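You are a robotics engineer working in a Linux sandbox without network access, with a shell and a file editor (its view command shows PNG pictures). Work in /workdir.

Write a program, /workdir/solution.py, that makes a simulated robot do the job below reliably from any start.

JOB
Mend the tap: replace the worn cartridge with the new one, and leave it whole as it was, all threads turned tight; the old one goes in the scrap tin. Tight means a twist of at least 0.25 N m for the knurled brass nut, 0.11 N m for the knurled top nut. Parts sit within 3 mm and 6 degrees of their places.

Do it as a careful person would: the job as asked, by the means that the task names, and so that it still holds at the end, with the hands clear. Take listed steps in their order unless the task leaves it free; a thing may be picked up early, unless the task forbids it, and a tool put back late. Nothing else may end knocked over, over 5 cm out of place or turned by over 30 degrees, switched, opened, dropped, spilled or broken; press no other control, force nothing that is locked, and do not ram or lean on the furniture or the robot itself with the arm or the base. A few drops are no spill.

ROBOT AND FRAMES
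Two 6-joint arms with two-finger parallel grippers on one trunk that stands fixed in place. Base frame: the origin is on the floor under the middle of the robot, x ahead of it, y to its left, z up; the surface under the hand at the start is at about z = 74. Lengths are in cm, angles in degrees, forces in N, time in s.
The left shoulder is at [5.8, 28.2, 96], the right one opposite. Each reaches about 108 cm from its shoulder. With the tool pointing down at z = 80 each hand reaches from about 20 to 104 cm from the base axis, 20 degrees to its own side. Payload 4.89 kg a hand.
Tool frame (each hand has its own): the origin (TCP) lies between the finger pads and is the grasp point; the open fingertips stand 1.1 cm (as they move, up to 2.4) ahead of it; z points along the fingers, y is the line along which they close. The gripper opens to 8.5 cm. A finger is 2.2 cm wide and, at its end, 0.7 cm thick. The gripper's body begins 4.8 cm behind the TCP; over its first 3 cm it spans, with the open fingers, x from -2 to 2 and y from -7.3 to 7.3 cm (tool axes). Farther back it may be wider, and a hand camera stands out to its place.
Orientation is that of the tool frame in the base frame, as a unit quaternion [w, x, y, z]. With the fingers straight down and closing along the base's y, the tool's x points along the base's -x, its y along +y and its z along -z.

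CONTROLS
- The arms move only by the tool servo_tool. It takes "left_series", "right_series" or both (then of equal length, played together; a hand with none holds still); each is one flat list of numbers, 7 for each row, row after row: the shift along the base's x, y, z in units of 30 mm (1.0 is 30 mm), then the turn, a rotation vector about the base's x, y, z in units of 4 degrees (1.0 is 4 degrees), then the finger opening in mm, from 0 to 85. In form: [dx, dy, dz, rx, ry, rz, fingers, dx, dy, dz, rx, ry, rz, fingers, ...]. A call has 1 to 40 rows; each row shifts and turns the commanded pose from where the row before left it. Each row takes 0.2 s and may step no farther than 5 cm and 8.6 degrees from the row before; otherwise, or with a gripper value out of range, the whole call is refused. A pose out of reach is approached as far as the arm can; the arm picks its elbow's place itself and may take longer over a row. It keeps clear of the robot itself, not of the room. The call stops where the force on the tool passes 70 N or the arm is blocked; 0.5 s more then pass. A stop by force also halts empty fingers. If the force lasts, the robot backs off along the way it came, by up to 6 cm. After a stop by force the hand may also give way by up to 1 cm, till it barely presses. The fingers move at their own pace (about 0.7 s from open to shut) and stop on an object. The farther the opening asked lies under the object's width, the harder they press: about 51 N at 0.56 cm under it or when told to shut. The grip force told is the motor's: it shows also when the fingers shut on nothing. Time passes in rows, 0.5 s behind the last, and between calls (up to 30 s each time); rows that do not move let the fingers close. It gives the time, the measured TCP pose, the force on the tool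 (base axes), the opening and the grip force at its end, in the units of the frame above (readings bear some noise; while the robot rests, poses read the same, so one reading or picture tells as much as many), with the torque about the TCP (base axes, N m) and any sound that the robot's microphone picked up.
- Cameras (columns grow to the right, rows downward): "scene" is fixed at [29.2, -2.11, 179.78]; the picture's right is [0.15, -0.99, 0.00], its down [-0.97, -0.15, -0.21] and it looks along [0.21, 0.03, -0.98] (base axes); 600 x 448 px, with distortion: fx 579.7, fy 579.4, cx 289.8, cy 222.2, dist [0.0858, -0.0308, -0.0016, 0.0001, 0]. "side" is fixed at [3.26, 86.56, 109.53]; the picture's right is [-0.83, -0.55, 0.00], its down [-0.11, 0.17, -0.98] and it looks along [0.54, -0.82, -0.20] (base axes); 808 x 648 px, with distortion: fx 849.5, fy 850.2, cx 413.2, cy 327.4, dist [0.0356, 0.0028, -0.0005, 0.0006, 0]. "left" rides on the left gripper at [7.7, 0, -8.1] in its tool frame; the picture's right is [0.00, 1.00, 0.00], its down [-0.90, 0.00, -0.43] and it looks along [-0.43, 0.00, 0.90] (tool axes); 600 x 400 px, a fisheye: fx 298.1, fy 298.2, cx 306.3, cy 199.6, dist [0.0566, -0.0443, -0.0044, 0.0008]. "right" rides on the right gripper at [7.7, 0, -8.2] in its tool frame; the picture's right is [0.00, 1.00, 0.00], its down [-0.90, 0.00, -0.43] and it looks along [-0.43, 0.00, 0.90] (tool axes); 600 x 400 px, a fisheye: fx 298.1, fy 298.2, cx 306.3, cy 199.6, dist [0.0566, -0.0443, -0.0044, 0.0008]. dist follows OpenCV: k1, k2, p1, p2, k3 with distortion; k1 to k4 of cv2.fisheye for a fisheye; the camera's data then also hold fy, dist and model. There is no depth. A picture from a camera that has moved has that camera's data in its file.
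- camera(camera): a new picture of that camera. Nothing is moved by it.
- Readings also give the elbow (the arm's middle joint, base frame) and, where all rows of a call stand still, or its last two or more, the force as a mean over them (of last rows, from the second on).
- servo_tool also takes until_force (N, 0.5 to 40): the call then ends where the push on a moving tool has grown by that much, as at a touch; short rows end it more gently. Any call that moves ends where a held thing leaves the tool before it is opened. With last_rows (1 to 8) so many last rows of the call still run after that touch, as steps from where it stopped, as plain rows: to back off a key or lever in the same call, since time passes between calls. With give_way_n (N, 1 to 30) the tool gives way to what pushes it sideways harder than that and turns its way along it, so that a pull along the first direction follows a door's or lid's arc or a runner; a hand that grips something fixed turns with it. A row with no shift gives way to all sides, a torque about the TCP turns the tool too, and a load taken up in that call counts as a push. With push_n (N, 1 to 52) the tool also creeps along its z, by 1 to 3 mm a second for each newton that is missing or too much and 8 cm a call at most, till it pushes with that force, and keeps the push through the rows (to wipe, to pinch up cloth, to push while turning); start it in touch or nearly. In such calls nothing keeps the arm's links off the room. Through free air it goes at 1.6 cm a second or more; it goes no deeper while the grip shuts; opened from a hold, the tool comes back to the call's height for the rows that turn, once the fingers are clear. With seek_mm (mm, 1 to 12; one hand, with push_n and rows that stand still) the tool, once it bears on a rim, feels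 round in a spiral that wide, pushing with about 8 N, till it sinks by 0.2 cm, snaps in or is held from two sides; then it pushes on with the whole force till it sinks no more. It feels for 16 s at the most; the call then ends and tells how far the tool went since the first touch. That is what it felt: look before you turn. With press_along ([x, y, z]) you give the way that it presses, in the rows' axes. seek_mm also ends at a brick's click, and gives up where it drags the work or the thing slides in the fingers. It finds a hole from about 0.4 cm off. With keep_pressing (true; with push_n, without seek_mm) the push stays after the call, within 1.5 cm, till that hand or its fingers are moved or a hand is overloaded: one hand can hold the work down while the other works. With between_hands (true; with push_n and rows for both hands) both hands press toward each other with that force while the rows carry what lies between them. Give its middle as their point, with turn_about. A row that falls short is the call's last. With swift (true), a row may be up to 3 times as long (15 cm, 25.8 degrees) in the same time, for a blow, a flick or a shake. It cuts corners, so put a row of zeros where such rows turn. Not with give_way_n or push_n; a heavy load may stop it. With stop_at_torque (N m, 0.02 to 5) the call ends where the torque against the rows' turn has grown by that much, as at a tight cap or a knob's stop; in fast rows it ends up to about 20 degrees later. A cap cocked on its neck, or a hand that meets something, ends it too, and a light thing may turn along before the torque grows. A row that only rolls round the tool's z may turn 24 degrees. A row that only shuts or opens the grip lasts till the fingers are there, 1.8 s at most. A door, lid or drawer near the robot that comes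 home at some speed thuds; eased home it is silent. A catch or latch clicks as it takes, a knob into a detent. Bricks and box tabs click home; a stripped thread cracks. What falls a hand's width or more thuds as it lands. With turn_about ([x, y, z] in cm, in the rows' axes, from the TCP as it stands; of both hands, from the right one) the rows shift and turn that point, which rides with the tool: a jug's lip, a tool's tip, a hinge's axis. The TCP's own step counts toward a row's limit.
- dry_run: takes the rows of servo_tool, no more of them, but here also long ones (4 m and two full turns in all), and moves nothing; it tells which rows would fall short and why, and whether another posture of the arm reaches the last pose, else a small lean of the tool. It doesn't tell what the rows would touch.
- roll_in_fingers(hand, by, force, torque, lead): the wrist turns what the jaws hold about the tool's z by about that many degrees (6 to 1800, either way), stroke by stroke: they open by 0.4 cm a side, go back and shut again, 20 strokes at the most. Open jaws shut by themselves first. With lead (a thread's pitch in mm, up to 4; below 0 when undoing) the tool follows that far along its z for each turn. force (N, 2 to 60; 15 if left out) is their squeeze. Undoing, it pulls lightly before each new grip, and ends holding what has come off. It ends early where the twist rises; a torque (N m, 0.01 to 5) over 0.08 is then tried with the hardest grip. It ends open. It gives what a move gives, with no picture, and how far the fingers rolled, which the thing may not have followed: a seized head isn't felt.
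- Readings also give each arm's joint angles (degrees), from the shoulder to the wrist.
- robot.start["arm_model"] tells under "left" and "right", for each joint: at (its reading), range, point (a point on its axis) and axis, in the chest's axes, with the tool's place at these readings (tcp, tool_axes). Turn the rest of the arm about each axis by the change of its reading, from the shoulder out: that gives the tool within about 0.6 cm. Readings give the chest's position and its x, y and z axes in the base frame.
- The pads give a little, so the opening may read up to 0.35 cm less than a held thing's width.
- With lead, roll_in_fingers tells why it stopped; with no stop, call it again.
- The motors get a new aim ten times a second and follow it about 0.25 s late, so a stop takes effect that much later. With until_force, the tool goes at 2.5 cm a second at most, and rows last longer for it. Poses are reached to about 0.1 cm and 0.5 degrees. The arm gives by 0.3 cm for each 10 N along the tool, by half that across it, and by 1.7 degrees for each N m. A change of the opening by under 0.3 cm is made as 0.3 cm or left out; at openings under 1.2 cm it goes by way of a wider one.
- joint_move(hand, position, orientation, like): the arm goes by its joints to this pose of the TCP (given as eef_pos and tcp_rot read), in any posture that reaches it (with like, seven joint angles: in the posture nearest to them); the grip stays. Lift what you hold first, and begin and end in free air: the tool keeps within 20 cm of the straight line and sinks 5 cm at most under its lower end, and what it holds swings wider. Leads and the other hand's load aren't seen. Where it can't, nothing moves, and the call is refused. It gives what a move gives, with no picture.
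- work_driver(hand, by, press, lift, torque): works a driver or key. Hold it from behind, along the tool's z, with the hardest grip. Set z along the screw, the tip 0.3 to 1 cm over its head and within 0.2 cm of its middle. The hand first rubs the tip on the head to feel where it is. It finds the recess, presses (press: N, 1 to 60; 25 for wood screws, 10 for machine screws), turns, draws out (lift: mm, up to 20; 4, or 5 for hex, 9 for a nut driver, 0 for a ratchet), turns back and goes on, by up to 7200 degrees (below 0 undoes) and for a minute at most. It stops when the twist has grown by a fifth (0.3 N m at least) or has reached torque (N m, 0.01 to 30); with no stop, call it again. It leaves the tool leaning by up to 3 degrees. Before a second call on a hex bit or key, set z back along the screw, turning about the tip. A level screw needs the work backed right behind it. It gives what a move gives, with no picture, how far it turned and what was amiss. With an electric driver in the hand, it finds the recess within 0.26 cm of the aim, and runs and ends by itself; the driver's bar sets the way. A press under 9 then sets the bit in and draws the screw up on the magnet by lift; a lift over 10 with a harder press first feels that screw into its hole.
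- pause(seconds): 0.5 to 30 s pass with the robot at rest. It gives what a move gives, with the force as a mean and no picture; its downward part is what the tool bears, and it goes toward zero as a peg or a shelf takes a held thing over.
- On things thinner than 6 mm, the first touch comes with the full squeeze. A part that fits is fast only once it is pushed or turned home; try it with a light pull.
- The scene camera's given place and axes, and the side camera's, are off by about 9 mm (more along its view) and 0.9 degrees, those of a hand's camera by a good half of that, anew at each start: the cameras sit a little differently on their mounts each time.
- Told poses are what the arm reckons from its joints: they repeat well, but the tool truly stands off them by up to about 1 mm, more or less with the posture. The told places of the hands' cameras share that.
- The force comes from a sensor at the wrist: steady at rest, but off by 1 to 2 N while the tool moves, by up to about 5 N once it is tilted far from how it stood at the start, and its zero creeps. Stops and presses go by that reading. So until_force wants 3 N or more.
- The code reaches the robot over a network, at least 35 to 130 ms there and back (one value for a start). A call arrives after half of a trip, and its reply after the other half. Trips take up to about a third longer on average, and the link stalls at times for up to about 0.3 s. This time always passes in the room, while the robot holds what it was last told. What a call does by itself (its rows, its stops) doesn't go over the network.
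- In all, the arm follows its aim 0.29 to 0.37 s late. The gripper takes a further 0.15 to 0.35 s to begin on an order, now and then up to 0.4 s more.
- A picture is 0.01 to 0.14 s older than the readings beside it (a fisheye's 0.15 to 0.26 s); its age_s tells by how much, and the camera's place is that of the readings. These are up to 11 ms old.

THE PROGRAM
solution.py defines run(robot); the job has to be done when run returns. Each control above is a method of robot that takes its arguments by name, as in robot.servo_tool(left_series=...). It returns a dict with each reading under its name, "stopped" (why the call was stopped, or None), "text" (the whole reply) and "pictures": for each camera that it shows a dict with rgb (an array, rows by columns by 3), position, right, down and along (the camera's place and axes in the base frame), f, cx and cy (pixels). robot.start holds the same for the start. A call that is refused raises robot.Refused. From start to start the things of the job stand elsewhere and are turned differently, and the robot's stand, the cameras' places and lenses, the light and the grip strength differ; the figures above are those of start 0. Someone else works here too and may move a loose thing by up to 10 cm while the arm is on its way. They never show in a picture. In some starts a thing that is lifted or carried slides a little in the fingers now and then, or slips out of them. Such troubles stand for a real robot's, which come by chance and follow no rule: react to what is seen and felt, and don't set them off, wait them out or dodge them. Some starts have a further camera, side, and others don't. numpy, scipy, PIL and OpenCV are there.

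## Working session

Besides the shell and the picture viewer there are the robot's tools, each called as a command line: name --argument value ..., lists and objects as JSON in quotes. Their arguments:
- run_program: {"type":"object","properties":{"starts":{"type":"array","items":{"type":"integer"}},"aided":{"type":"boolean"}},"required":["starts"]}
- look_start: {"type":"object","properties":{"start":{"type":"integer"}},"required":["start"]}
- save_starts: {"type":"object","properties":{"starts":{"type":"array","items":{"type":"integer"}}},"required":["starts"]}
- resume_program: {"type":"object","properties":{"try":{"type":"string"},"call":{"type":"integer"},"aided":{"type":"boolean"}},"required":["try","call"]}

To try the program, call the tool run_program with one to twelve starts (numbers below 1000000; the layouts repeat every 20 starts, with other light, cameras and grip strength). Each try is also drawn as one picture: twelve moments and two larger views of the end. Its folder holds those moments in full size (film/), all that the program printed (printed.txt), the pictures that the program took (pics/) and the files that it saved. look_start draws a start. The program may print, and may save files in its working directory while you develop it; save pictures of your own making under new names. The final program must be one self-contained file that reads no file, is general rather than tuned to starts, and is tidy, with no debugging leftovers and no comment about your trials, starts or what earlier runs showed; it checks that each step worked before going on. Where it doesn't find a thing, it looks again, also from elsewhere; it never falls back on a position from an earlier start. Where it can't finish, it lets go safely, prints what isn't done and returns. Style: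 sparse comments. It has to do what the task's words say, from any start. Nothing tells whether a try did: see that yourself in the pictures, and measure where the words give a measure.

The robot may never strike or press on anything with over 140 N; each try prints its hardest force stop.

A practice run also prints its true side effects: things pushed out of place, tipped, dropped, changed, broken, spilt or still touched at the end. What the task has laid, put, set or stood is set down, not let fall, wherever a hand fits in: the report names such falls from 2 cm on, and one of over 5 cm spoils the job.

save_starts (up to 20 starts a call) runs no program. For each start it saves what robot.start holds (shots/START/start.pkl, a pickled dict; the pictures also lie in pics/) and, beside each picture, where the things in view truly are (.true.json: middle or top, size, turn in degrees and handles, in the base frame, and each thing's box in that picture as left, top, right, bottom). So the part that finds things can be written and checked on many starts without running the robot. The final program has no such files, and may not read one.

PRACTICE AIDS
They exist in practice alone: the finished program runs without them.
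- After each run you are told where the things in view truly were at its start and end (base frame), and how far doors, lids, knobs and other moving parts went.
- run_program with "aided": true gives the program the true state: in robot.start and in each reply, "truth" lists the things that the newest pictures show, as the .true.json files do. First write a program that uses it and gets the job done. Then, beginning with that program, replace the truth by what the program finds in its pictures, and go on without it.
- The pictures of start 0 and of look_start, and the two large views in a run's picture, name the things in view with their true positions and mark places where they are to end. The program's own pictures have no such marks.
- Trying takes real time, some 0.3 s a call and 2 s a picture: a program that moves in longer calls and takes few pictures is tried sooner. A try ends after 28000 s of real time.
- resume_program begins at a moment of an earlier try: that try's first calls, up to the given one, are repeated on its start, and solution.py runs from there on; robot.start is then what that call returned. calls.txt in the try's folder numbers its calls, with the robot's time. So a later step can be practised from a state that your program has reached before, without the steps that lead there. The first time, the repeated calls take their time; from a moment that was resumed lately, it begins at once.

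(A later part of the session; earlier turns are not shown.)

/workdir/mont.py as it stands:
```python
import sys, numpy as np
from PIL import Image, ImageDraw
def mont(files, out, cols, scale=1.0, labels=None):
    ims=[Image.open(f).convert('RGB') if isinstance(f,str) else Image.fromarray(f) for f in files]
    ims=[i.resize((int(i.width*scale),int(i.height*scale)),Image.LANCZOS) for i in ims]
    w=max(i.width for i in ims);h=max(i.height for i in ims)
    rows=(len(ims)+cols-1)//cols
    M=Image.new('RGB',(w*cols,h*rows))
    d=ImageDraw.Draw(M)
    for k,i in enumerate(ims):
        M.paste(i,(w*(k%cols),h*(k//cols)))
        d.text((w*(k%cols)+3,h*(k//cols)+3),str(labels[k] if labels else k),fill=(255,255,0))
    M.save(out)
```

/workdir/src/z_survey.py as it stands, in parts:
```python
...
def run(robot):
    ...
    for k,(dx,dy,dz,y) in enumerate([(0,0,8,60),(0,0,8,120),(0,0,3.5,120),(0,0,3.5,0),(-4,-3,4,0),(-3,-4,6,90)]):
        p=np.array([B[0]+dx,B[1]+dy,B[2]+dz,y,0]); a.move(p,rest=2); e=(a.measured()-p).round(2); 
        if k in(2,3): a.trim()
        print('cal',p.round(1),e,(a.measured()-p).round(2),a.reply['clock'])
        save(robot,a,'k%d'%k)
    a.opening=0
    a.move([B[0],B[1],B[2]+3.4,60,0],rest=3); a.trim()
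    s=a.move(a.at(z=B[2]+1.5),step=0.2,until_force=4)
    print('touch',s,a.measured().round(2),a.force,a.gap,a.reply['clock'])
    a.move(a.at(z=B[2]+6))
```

run_program --starts '[2,4,11,15]' --aided true

```text
start 2: the program ran to its end; ended at 43 s after 31 calls; force stops 0; side effects: none; picture: runs/011_start2/film.png
truly, at the start (base frame, cm): new cartridge middle [93.5, 3.4, 78.6], turned 89.0 degrees; chrome handle middle [79.8, 8.0, 86.0], turned -90.0 degrees; chrome dome middle [83.0, 8.0, 83.3], turned -90.0 degrees; knurled top nut middle [83.0, 8.0, 87.7], turned -90.0 degrees; scrap tin top [77.0, -9.5, 74.4], turned -90.0 degrees; leaflet middle [89.1, 39.3, 88.3], turned -94.0 degrees; scrap tin middle [77.0, -9.5, 75.4], turned -90.0 degrees; teal mailer left front ear middle [72.1, -30.5, 74.1], turned to -0.0 degrees (shut 90.0, open 0.0); wall lamp plug middle [99.8, 41.2, 112.2], turned -90.0 degrees; teal mailer left inner wall middle [80.6, -23.2, 74.1], turned to 0.0 degrees (shut 90.0, open 0.0); teal mailer left wall top middle [80.6, -26.4, 74.1], turned to 0.0 degrees (shut 90.0, open 0.0); teal mailer left outer wall middle [80.6, -29.7, 74.1], turned to -0.0 degrees (shut 90.0, open 0.0); teal mailer front wall middle [72.0, -42.0, 74.1], turned to 0.0 degrees (shut 90.0, open 0.0); teal mailer left back ear middle [89.1, -30.5, 74.1], turned to 0.0 degrees (shut 90.0, open 0.0); teal mailer middle [80.6, -42.0, 74.1], turned -90.0 degrees
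truly, at the end (base frame, cm): new cartridge middle [93.5, 3.4, 78.6], turned 89.0 degrees; chrome handle middle [79.8, 8.0, 86.0], turned -90.0 degrees; chrome dome middle [83.0, 8.0, 83.3], turned -90.0 degrees; knurled top nut middle [83.0, 8.0, 87.7], turned -90.0 degrees; scrap tin top [77.0, -9.5, 74.4], turned -90.0 degrees; scrap tin middle [77.0, -9.5, 75.4], turned -90.0 degrees; leaflet middle [89.1, 39.3, 88.3], turned -94.0 degrees; teal mailer left inner wall middle [80.6, -23.2, 74.1], turned to 0.0 degrees (shut 90.0, open 0.0); teal mailer left wall top middle [80.6, -26.4, 74.1], turned to 0.0 degrees (shut 90.0, open 0.0); wall lamp plug middle [99.8, 41.2, 112.2], turned -90.0 degrees; teal mailer left outer wall middle [80.6, -29.7, 74.1], turned to -0.0 degrees (shut 90.0, open 0.0); teal mailer left back ear middle [89.1, -30.5, 74.1], turned to 0.0 degrees (shut 90.0, open 0.0); teal mailer left front ear middle [72.1, -30.5, 74.1], turned to -0.0 degrees (shut 90.0, open 0.0)
truly, parts that move: teal mailer left front ear turns from 90 (shut) to 0 (open) degrees: -0 at the start, -0 to -0 on the way, -0 at the end; teal mailer left inner wall turns from 90 (shut) to 0 (open) degrees: 0 at the start, 0 to 0 on the way, 0 at the end; teal mailer left wall top turns from 90 (shut) to 0 (open) degrees: 0 at the start, 0 to 0 on the way, 0 at the end; teal mailer left outer wall turns from 90 (shut) to 0 (open) degrees: -0 at the start, -0 to -0 on the way, -0 at the end; teal mailer front wall turns from 90 (shut) to 0 (open) degrees: 0 at the start, 0 to 0 on the way, 0 at the end; teal mailer left back ear turns from 90 (shut) to 0 (open) degrees: 0 at the start, 0 to 0 on the way, 0 at the end; teal mailer left lid wing turns from 90 (shut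) to 0 (open) degrees: 0 at the start, 0 to 0 on the way, 0 at the end
left [83.   8.  88.4]
view [ 69.  24. 112.   0.   5.] [ 0.04 -0.02 -0.04  0.   -0.07] 13.4 [ 18.8  40.3 136.5] [ 18.9   40.3  136.48]
view [ 69.   6. 112.   0.   5.] [ 0.03 -0.01  0.03  0.   -0.07] 15.8 [ 24.9  34.5 133.3] [ 24.99  34.51 133.31]
view [ 73.3  -6.8 110.    0.    4.5] [ 0.   -0.02  0.02  0.11 -0.26] 18.1 [ 34.7  26.4 123.2] [ 34.8   26.41 123.1 ]
view [ 81.8  -0.3 102.    0.    3. ] [ 0.05 -0.01  0.02  0.    0.09] 20.3 [ 39.6  28.6 118.3] [ 39.62  28.6  118.3 ]
cal [83.   8.  96.4 60.   0. ] [-0.02  0.01  0.04  0.   -0.21] [-0.02  0.01  0.04  0.   -0.21] 24.6
cal [ 83.    8.   96.4 120.    0. ] [ 0.02  0.01  0.05  0.15 -0.16] [ 0.02  0.01  0.05  0.15 -0.16] 26.4
cal [ 83.    8.   91.9 120.    0. ] [ 0.03 -0.01  0.08 -0.   -0.16] [ 0.03 -0.01 -0.02 -0.   -0.16] 29.1
cal [83.   8.  91.9  0.   0. ] [ 0.02 -0.03  0.    0.23  0.11] [ 0.02 -0.03  0.    0.23  0.11] 31.6
cal [79.   5.  92.4  0.   0. ] [-0.02  0.04 -0.01  0.23  0.11] [-0.02  0.04 -0.01  0.23  0.11] 33.2
cal [80.   4.  94.4 90.   0. ] [-0.06  0.04  0.04 -0.16  0.32] [-0.06  0.04  0.04 -0.16  0.32] 36.8
touch stopped in row 9 (left hand): the force on the tool changed by as much as was asked; the commanded pose now lies on the row's line, as far along as the tool got [82.96  8.03 90.76 60.    0.1 ] [ 0.6 -0.4  1. ] 0.0 41.4

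start 4: the program ran to its end; ended at 43 s after 34 calls; force stops 0; side effects: none; picture: runs/011_start4/film.png
truly, at the start (base frame, cm): new cartridge middle [48.4, 8.3, 78.6], turned -164.0 degrees; chrome handle middle [54.7, -7.0, 86.0], turned -90.0 degrees; chrome dome middle [58.0, -7.0, 83.3], turned -90.0 degrees; knurled top nut middle [58.0, -7.0, 87.7], turned -90.0 degrees; scrap tin top [46.9, -9.4, 74.4], turned 97.0 degrees; wall lamp plug middle [74.8, 26.2, 112.2], turned -90.0 degrees; leaflet middle [63.7, 23.7, 88.3], turned -102.0 degrees; wall lamp cord middle [74.5, 19.5, 134.3]; teal mailer left inner wall middle [55.6, -38.2, 74.1], turned to 0.0 degrees (shut 90.0, open 0.0); teal mailer left back ear middle [64.1, -45.5, 74.1], turned to 0.0 degrees (shut 90.0, open 0.0); teal mailer left wall top middle [55.6, -41.4, 74.1], turned to 0.0 degrees (shut 90.0, open 0.0); teal mailer left lid wing middle [72.7, -46.6, 74.1], turned to 0.0 degrees (shut 90.0, open 0.0); teal mailer left outer wall middle [55.6, -44.7, 74.1], turned to -0.0 degrees (shut 90.0, open 0.0); scrap tin middle [46.9, -9.4, 75.4], turned 97.0 degrees; teal mailer left front ear middle [47.1, -45.5, 74.1], turned to -0.0 degrees (shut 90.0, open 0.0); teal mailer back wall middle [64.2, -57.0, 74.1], turned to -0.0 degrees (shut 90.0, open 0.0)
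truly, at the end (base frame, cm): new cartridge middle [48.4, 8.3, 78.6], turned -164.0 degrees; chrome handle middle [54.7, -7.0, 86.0], turned -90.0 degrees; chrome dome middle [58.0, -7.0, 83.3], turned -90.0 degrees; knurled top nut middle [58.0, -7.0, 87.7], turned -90.0 degrees; scrap tin top [46.9, -9.4, 74.4], turned 97.0 degrees; scrap tin middle [46.9, -9.4, 75.4], turned 97.0 degrees; leaflet middle [63.7, 23.7, 88.3], turned -102.0 degrees; teal mailer left inner wall middle [55.6, -38.2, 74.1], turned to 0.0 degrees (shut 90.0, open 0.0); teal mailer left wall top middle [55.6, -41.4, 74.1], turned to 0.0 degrees (shut 90.0, open 0.0); wall lamp plug middle [74.8, 26.2, 112.2], turned -90.0 degrees; teal mailer left outer wall middle [55.6, -44.7, 74.1], turned to -0.0 degrees (shut 90.0, open 0.0); teal mailer left back ear middle [64.1, -45.5, 74.1], turned to 0.0 degrees (shut 90.0, open 0.0); teal mailer left front ear middle [47.1, -45.5, 74.1], turned to -0.0 degrees (shut 90.0, open 0.0)
truly, parts that move: teal mailer left inner wall turns from 90 (shut) to 0 (open) degrees: 0 at the start, 0 to 0 on the way, 0 at the end; teal mailer left back ear turns from 90 (shut) to 0 (open) degrees: 0 at the start, 0 to 0 on the way, 0 at the end; teal mailer left wall top turns from 90 (shut) to 0 (open) degrees: 0 at the start, 0 to 0 on the way, 0 at the end; teal mailer left lid wing turns from 90 (shut) to 0 (open) degrees: 0 at the start, 0 to 0 on the way, 0 at the end; teal mailer left outer wall turns from 90 (shut) to 0 (open) degrees: -0 at the start, -0 to -0 on the way, -0 at the end; teal mailer left front ear turns from 90 (shut) to 0 (open) degrees: -0 at the start, -0 to -0 on the way, -0 at the end; teal mailer back wall turns from 90 (shut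) to 0 (open) degrees: -0 at the start, -0 to -0 on the way, -0 at the end
right [58.  -7.  88.4]
view [ 44.   9. 112.   0.   5.] [-0.01  0.07  0.05 -0.01  0.04] 12.4 [ 14.2 -33.5 136.9] [ 14.22 -33.5  136.8 ]
view [ 44.  -9. 112.   0.   5.] [-0.01  0.09  0.07 -0.01  0.04] 14.8 [  3.7 -42.3 138.5] [  3.81 -42.31 138.4 ]
view [ 50. -23. 110.   0.   0.] [ 0.02  0.05  0.08  0.23 -0.11] 17.2 [  3.  -41.7 138.4] [  3.01 -41.69 138.39]
view [ 58. -16. 102.   0.   0.] [-0.03  0.09  0.06  0.11 -0.11] 19.3 [ 14.6 -39.2 137.5] [ 14.69 -39.19 137.49]
cal [58.  -7.  96.4 60.   0. ] [ 0.02  0.18  0.09 -0.1   0.06] [ 0.02  0.18  0.09 -0.1   0.06] 23.3
cal [ 58.   -7.   96.4 120.    0. ] [0.02 0.17 0.09 0.1  0.14] [0.02 0.17 0.09 0.1  0.14] 25.0
cal [ 58.   -7.   91.9 120.    0. ] [0.04 0.14 0.11 0.1  0.14] [ 0.06 -0.03 -0.02  0.1   0.33] 28.7
cal [58.  -7.  91.9  0.   0. ] [ 0.03 -0.01 -0.03 -0.34  0.11] [ 0.03 -0.01 -0.03 -0.34  0.11] 31.0
cal [ 54.  -10.   92.4   0.    0. ] [ 0.   -0.01 -0.01 -0.34  0.11] [ 0.   -0.01 -0.01 -0.34  0.11] 32.5
cal [ 55.  -11.   94.4  90.    0. ] [-0.03  0.    0.07  0.08  0.16] [-0.03  0.    0.07  0.08  0.16] 36.0
touch stopped in row 8 (right hand): the force on the tool changed by as much as was asked; the commanded pose now lies on the row's line, as far along as the tool got [58.03 -7.03 90.8  59.84 -0.26] [-0.1  0.1  0. ] 0.0 42.4

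start 11: the program ran to its end; ended at 41 s after 31 calls; force stops 0; side effects: none; picture: runs/011_start11/film.png
truly, at the start (base frame, cm): new cartridge middle [74.5, 7.3, 78.6], turned 160.0 degrees; chrome handle middle [79.8, 3.0, 86.0], turned -90.0 degrees; chrome dome middle [83.0, 3.0, 83.3], turned -90.0 degrees; knurled top nut middle [83.0, 3.0, 87.7], turned -90.0 degrees; scrap tin top [77.0, -14.5, 74.4], turned -90.0 degrees; leaflet middle [87.3, 33.8, 88.3], turned -101.0 degrees; wall lamp plug middle [99.8, 36.2, 112.2], turned -90.0 degrees; teal mailer left front ear middle [72.1, -35.5, 74.1], turned to -0.0 degrees (shut 90.0, open 0.0)
truly, at the end (base frame, cm): new cartridge middle [74.5, 7.3, 78.6], turned 160.0 degrees; chrome handle middle [79.8, 3.0, 86.0], turned -90.0 degrees; chrome dome middle [83.0, 3.0, 83.3], turned -90.0 degrees; knurled top nut middle [83.0, 3.0, 87.7], turned -90.0 degrees; scrap tin top [77.0, -14.5, 74.4], turned -90.0 degrees; scrap tin middle [77.0, -14.5, 75.4], turned -90.0 degrees; leaflet middle [87.3, 33.8, 88.3], turned -101.0 degrees; teal mailer left inner wall middle [80.6, -28.2, 74.1], turned to 0.0 degrees (shut 90.0, open 0.0); teal mailer left wall top middle [80.6, -31.4, 74.1], turned to 0.0 degrees (shut 90.0, open 0.0); wall lamp plug middle [99.8, 36.2, 112.2], turned -90.0 degrees; teal mailer left outer wall middle [80.6, -34.7, 74.1], turned to -0.0 degrees (shut 90.0, open 0.0); teal mailer left back ear middle [89.1, -35.5, 74.1], turned to 0.0 degrees (shut 90.0, open 0.0); teal mailer left front ear middle [72.1, -35.5, 74.1], turned to -0.0 degrees (shut 90.0, open 0.0)
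truly, parts that move: teal mailer left front ear turns from 90 (shut) to 0 (open) degrees: -0 at the start, -0 to -0 on the way, -0 at the end; teal mailer left inner wall turns from 90 (shut) to 0 (open) degrees: 0 at the start, 0 to 0 on the way, 0 at the end; teal mailer left wall top turns from 90 (shut) to 0 (open) degrees: 0 at the start, 0 to 0 on the way, 0 at the end; teal mailer left outer wall turns from 90 (shut) to 0 (open) degrees: -0 at the start, -0 to -0 on the way, -0 at the end; teal mailer left back ear turns from 90 (shut) to 0 (open) degrees: 0 at the start, 0 to 0 on the way, 0 at the end; teal mailer left lid wing turns from 90 (shut) to 0 (open) degrees: 0 at the start, 0 to 0 on the way, 0 at the end
left [83.   3.  88.4]
view [ 69.  19. 112.   0.   5.] [ 0.01  0.07 -0.04  0.12 -0.19] 12.5 [ 20.3  39.1 135.9] [ 20.31  39.11 135.9 ]
view [ 69.   1. 112.   0.   5.] [ 0.03  0.04 -0.03  0.12 -0.19] 15.0 [ 27.   32.1 131.6] [ 27.1  32.1 131.6]
view [ 72.3 -10.8 110.    0.    7.5] [ 0.02  0.06  0.    0.11 -0.16] 17.2 [ 34.6  24.3 122. ] [ 34.51  24.4  122.12]
view [ 80.6  -4.5 102.    0.    6. ] [-0.01  0.07 -0.03  0.13  0.19] 19.4 [ 38.8  26.7 118.3] [ 38.7  26.8 118.5]
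cal [83.   3.  96.4 60.   0. ] [-0.01  0.11  0.03  0.26  0.12] [-0.01  0.11  0.03  0.26  0.12] 23.3
cal [ 83.    3.   96.4 120.    0. ] [-0.01  0.11  0.05 -0.26  0.14] [-0.01  0.11  0.05 -0.26  0.14] 25.1
cal [ 83.    3.   91.9 120.    0. ] [ 0.02  0.1   0.07 -0.26  0.14] [-0.03  0.    0.02  0.25 -0.1 ] 27.9
cal [83.   3.  91.9  0.   0. ] [-0.02  0.    0.03  0.11 -0.  ] [-0.02  0.    0.03  0.11 -0.  ] 30.3
cal [79.   0.  92.4  0.   0. ] [ 0.    0.01 -0.01  0.23 -0.  ] [ 0.    0.01 -0.01  0.23 -0.  ] 31.9
cal [80.  -1.  94.4 90.   0. ] [-0.04  0.05  0.   -0.16  0.  ] [-0.04  0.05  0.   -0.16  0.  ] 35.5
touch stopped in row 8 (left hand): the force on the tool changed by as much as was asked; the commanded pose now lies on the row's line, as far along as the tool got [ 8.298e+01  3.030e+00  9.083e+01  6.010e+01 -6.000e-02] [ 0.4 -0.1  1.2] 0.0 39.9

start 15: the program ran to its end; ended at 42 s after 33 calls; force stops 0; side effects: none; picture: runs/011_start15/film.png
truly, at the start (base frame, cm): new cartridge middle [91.5, -4.3, 78.6], turned -104.0 degrees; chrome handle middle [74.8, 8.0, 86.0], turned -90.0 degrees; chrome dome middle [78.0, 8.0, 83.3], turned -90.0 degrees; knurled top nut middle [78.0, 8.0, 87.7], turned -90.0 degrees; scrap tin top [72.0, -9.5, 74.4], turned -90.0 degrees; scrap tin middle [72.0, -9.5, 75.4], turned -90.0 degrees; teal mailer left front ear middle [67.1, -30.5, 74.1], turned to -0.0 degrees (shut 90.0, open 0.0); teal mailer left inner wall middle [75.6, -23.2, 74.1], turned to 0.0 degrees (shut 90.0, open 0.0); teal mailer left wall top middle [75.6, -26.4, 74.1], turned to 0.0 degrees (shut 90.0, open 0.0); teal mailer left outer wall middle [75.6, -29.7, 74.1], turned to -0.0 degrees (shut 90.0, open 0.0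); wall lamp plug middle [94.8, 41.2, 112.2], turned -90.0 degrees; leaflet middle [86.1, 38.4, 88.3], turned -91.0 degrees; teal mailer front wall middle [67.0, -42.0, 74.1], turned to 0.0 degrees (shut 90.0, open 0.0); teal mailer left back ear middle [84.1, -30.5, 74.1], turned to 0.0 degrees (shut 90.0, open 0.0); teal mailer middle [75.6, -42.0, 74.1], turned -90.0 degrees; wall lamp cord middle [94.5, 34.5, 134.3]
truly, at the end (base frame, cm): new cartridge middle [91.5, -4.3, 78.6], turned -104.0 degrees; chrome handle middle [74.8, 8.0, 86.0], turned -90.0 degrees; chrome dome middle [78.0, 8.0, 83.3], turned -90.0 degrees; knurled top nut middle [78.0, 8.0, 87.7], turned -90.0 degrees; scrap tin top [72.0, -9.5, 74.4], turned -90.0 degrees; scrap tin middle [72.0, -9.5, 75.4], turned -90.0 degrees; leaflet middle [86.1, 38.4, 88.3], turned -91.0 degrees; teal mailer left inner wall middle [75.6, -23.2, 74.1], turned to 0.0 degrees (shut 90.0, open 0.0); teal mailer left wall top middle [75.6, -26.4, 74.1], turned to 0.0 degrees (shut 90.0, open 0.0); wall lamp plug middle [94.8, 41.2, 112.2], turned -90.0 degrees; teal mailer left outer wall middle [75.6, -29.7, 74.1], turned to -0.0 degrees (shut 90.0, open 0.0); teal mailer left back ear middle [84.1, -30.5, 74.1], turned to 0.0 degrees (shut 90.0, open 0.0); teal mailer left front ear middle [67.1, -30.5, 74.1], turned to -0.0 degrees (shut 90.0, open 0.0)
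truly, parts that move: teal mailer left front ear turns from 90 (shut) to 0 (open) degrees: -0 at the start, -0 to -0 on the way, -0 at the end; teal mailer left inner wall turns from 90 (shut) to 0 (open) degrees: 0 at the start, 0 to 0 on the way, 0 at the end; teal mailer left wall top turns from 90 (shut) to 0 (open) degrees: 0 at the start, 0 to 0 on the way, 0 at the end; teal mailer left outer wall turns from 90 (shut) to 0 (open) degrees: -0 at the start, -0 to -0 on the way, -0 at the end; teal mailer front wall turns from 90 (shut) to 0 (open) degrees: 0 at the start, 0 to 0 on the way, 0 at the end; teal mailer left back ear turns from 90 (shut) to 0 (open) degrees: 0 at the start, 0 to 0 on the way, 0 at the end; teal mailer left lid wing turns from 90 (shut) to 0 (open) degrees: 0 at the start, 0 to 0 on the way, 0 at the end
left [78.   8.  88.4]
view [ 64.  24. 112.   0.   5.] [ 0.   -0.01  0.01  0.01  0.04] 12.1 [ 14.   40.6 137.7] [ 14.    40.6  137.69]
view [ 64.   6. 112.   0.   5.] [ 0.   -0.03  0.    0.12  0.04] 14.5 [ 20.6  35.6 135.4] [ 20.59  35.61 135.39]
view [ 70.  -8. 110.   0.   0.] [ 0.   -0.02  0.02  0.11  0.23] 16.8 [ 34.1  25.9 123.5] [ 34.09  25.9  123.58]
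view [ 78.  -1. 102.   0.   0.] [-0.01  0.02  0.09  0.23  0.23] 19.0 [ 37.2  28.9 121.7] [ 37.11  28.9  121.8 ]
cal [78.   8.  96.4 60.   0. ] [-0.03  0.05  0.11  0.   -0.1 ] [-0.03  0.05  0.11  0.   -0.1 ] 23.0
cal [ 78.    8.   96.4 120.    0. ] [-0.03  0.04  0.1  -0.1  -0.11] [-0.03  0.04  0.1  -0.1  -0.11] 24.8
cal [ 78.    8.   91.9 120.    0. ] [-0.01  0.04  0.1  -0.1  -0.11] [ 0.    0.04  0.   -0.1   0.31] 27.4
cal [78.   8.  91.9  0.   0. ] [ 0.03  0.    0.   -0.11  0.  ] [ 0.03  0.    0.   -0.11  0.  ] 29.7
cal [74.   5.  92.4  0.   0. ] [-0.05 -0.03  0.06  0.    0.  ] [-0.05 -0.03  0.06  0.    0.  ] 31.3
cal [75.   4.  94.4 90.   0. ] [-0.01  0.08  0.07 -0.16  0.08] [-0.01  0.08  0.07 -0.16  0.08] 34.8
touch stopped in row 8 (left hand): the force on the tool changed by as much as was asked; the commanded pose now lies on the row's line, as far along as the tool got [ 7.805e+01  8.040e+00  9.081e+01  5.975e+01 -6.000e-02] [ 0.2 -0.4  0.9] 0.0 41.2
```

```bash
cd /workdir; cat > see2.py <<'E'
import sys,pickle,glob,numpy as np
from mont import *
cols=int(sys.argv[1]); sc=float(sys.argv[2]); ims=[];lab=[];crop=None
for t in sys.argv[3:]:
    if t.startswith('crop='):
        crop=None if t=='crop=' else [int(x) for x in t[5:].split(',')]; continue
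    r,n=t.split('/')
    r=r.replace('_','_start') if '_' in r else r+'*'
    f=glob.glob(f'runs/{r}/{n}.pkl')
    im=pickle.load(open(f[0],'rb'))['rgb'] if f else np.array(Image.open(glob.glob(f'runs/{r}/pics/{n}_*.png')[0]).convert('RGB'))
    if crop: im=im[crop[1]:crop[3],crop[0]:crop[2]]
    ims.append(np.ascontiguousarray(im)); lab.append(t)
mont(ims,'v/m.png',cols,sc,lab)
E
python3 see2.py 4 0.8 011_{2,4,11,15}/{w_right,v0,v2,v3}
```

```text
(no output)
```

View /workdir/v/m.png

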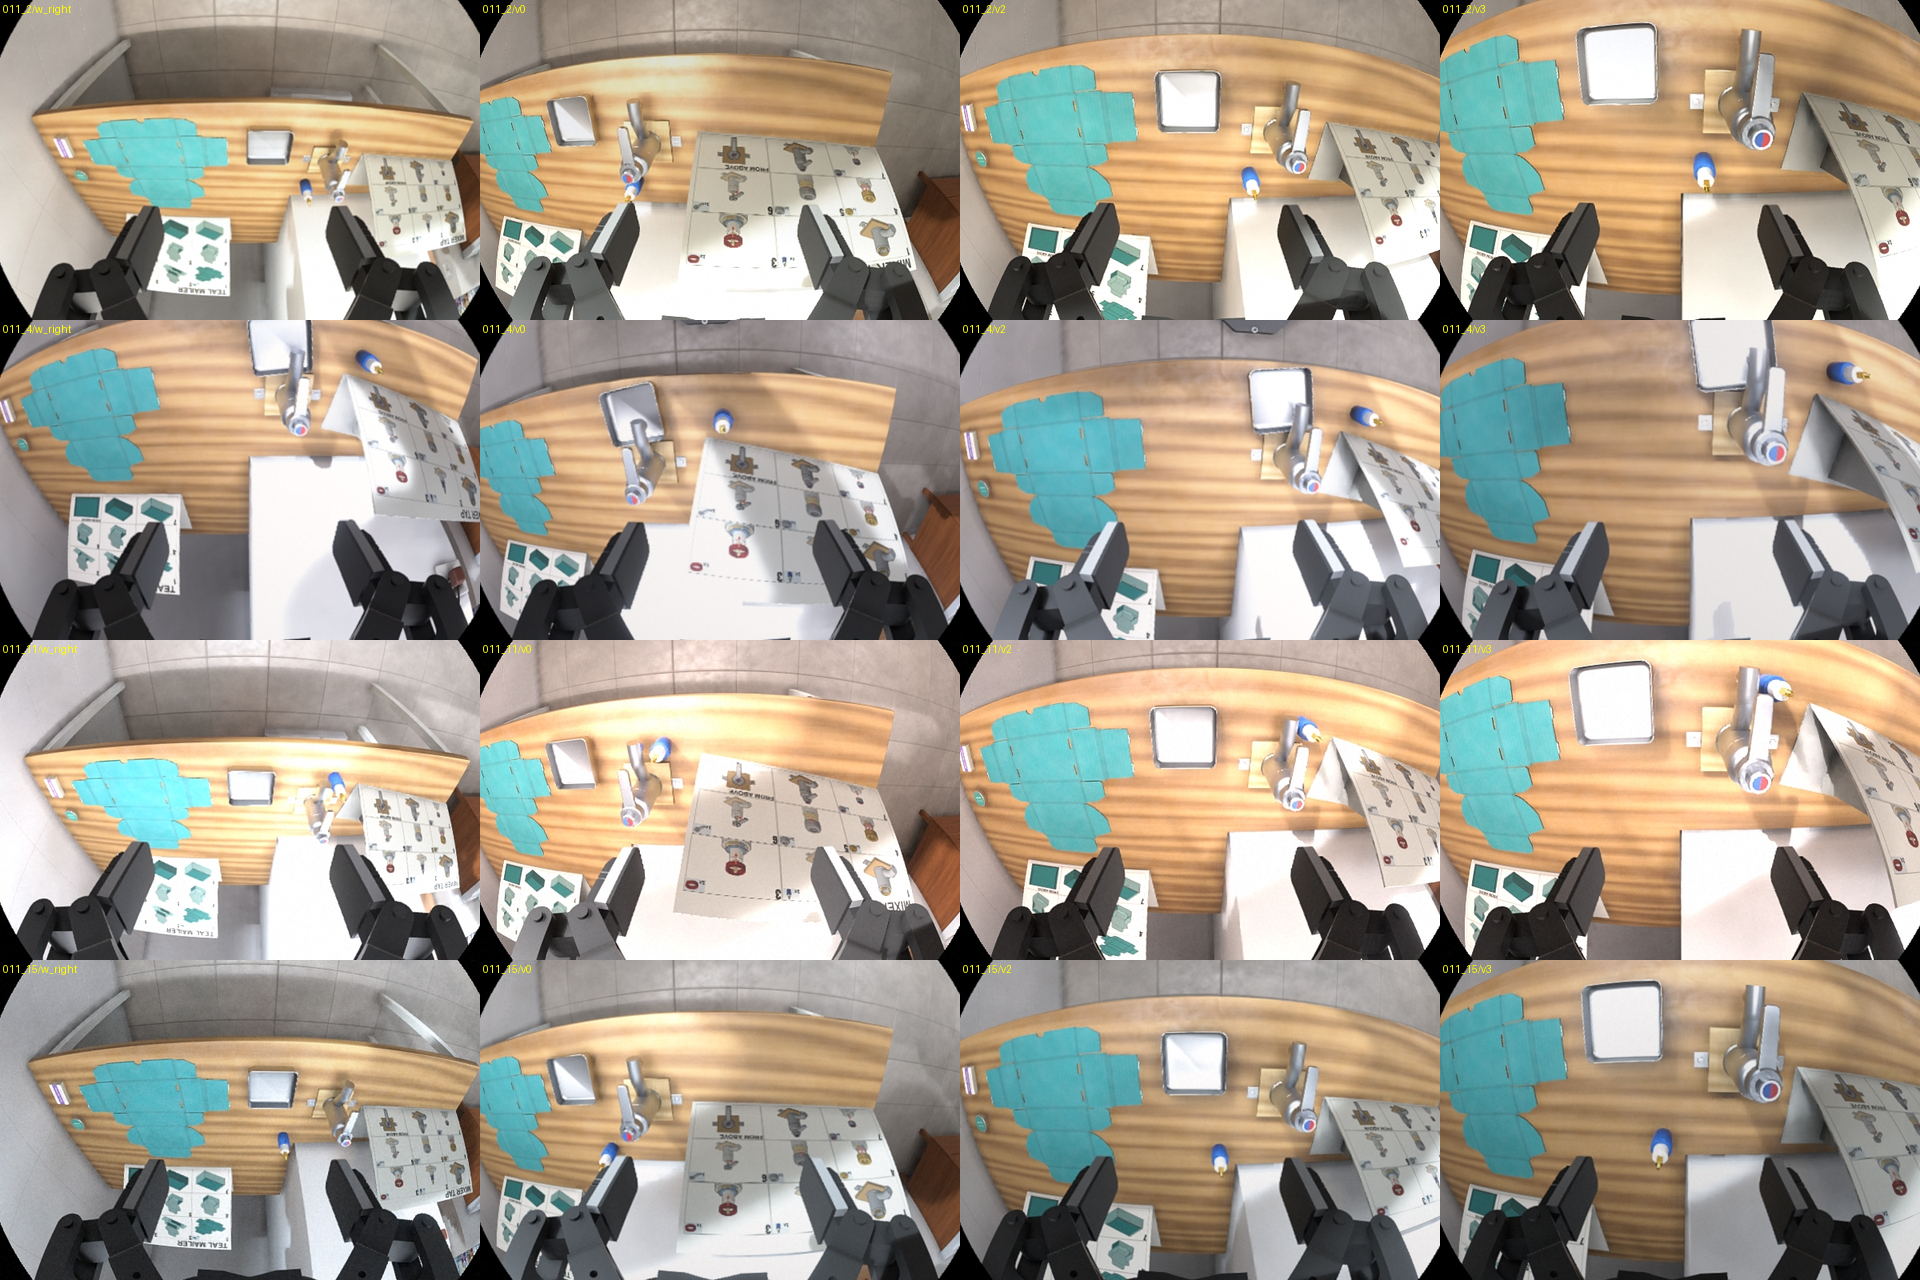

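```bash
cd /workdir; sed -i "s/; print('view'.*$//; /print('cal'/d; /print(side,B)/d; s/print('touch',s,/print('touch',/" src/z_survey.py; cat src/a_base.py src/c_arm.py src/z_survey.py > solution.py; python3 -c "import solution"
```

```text
(no output)
```

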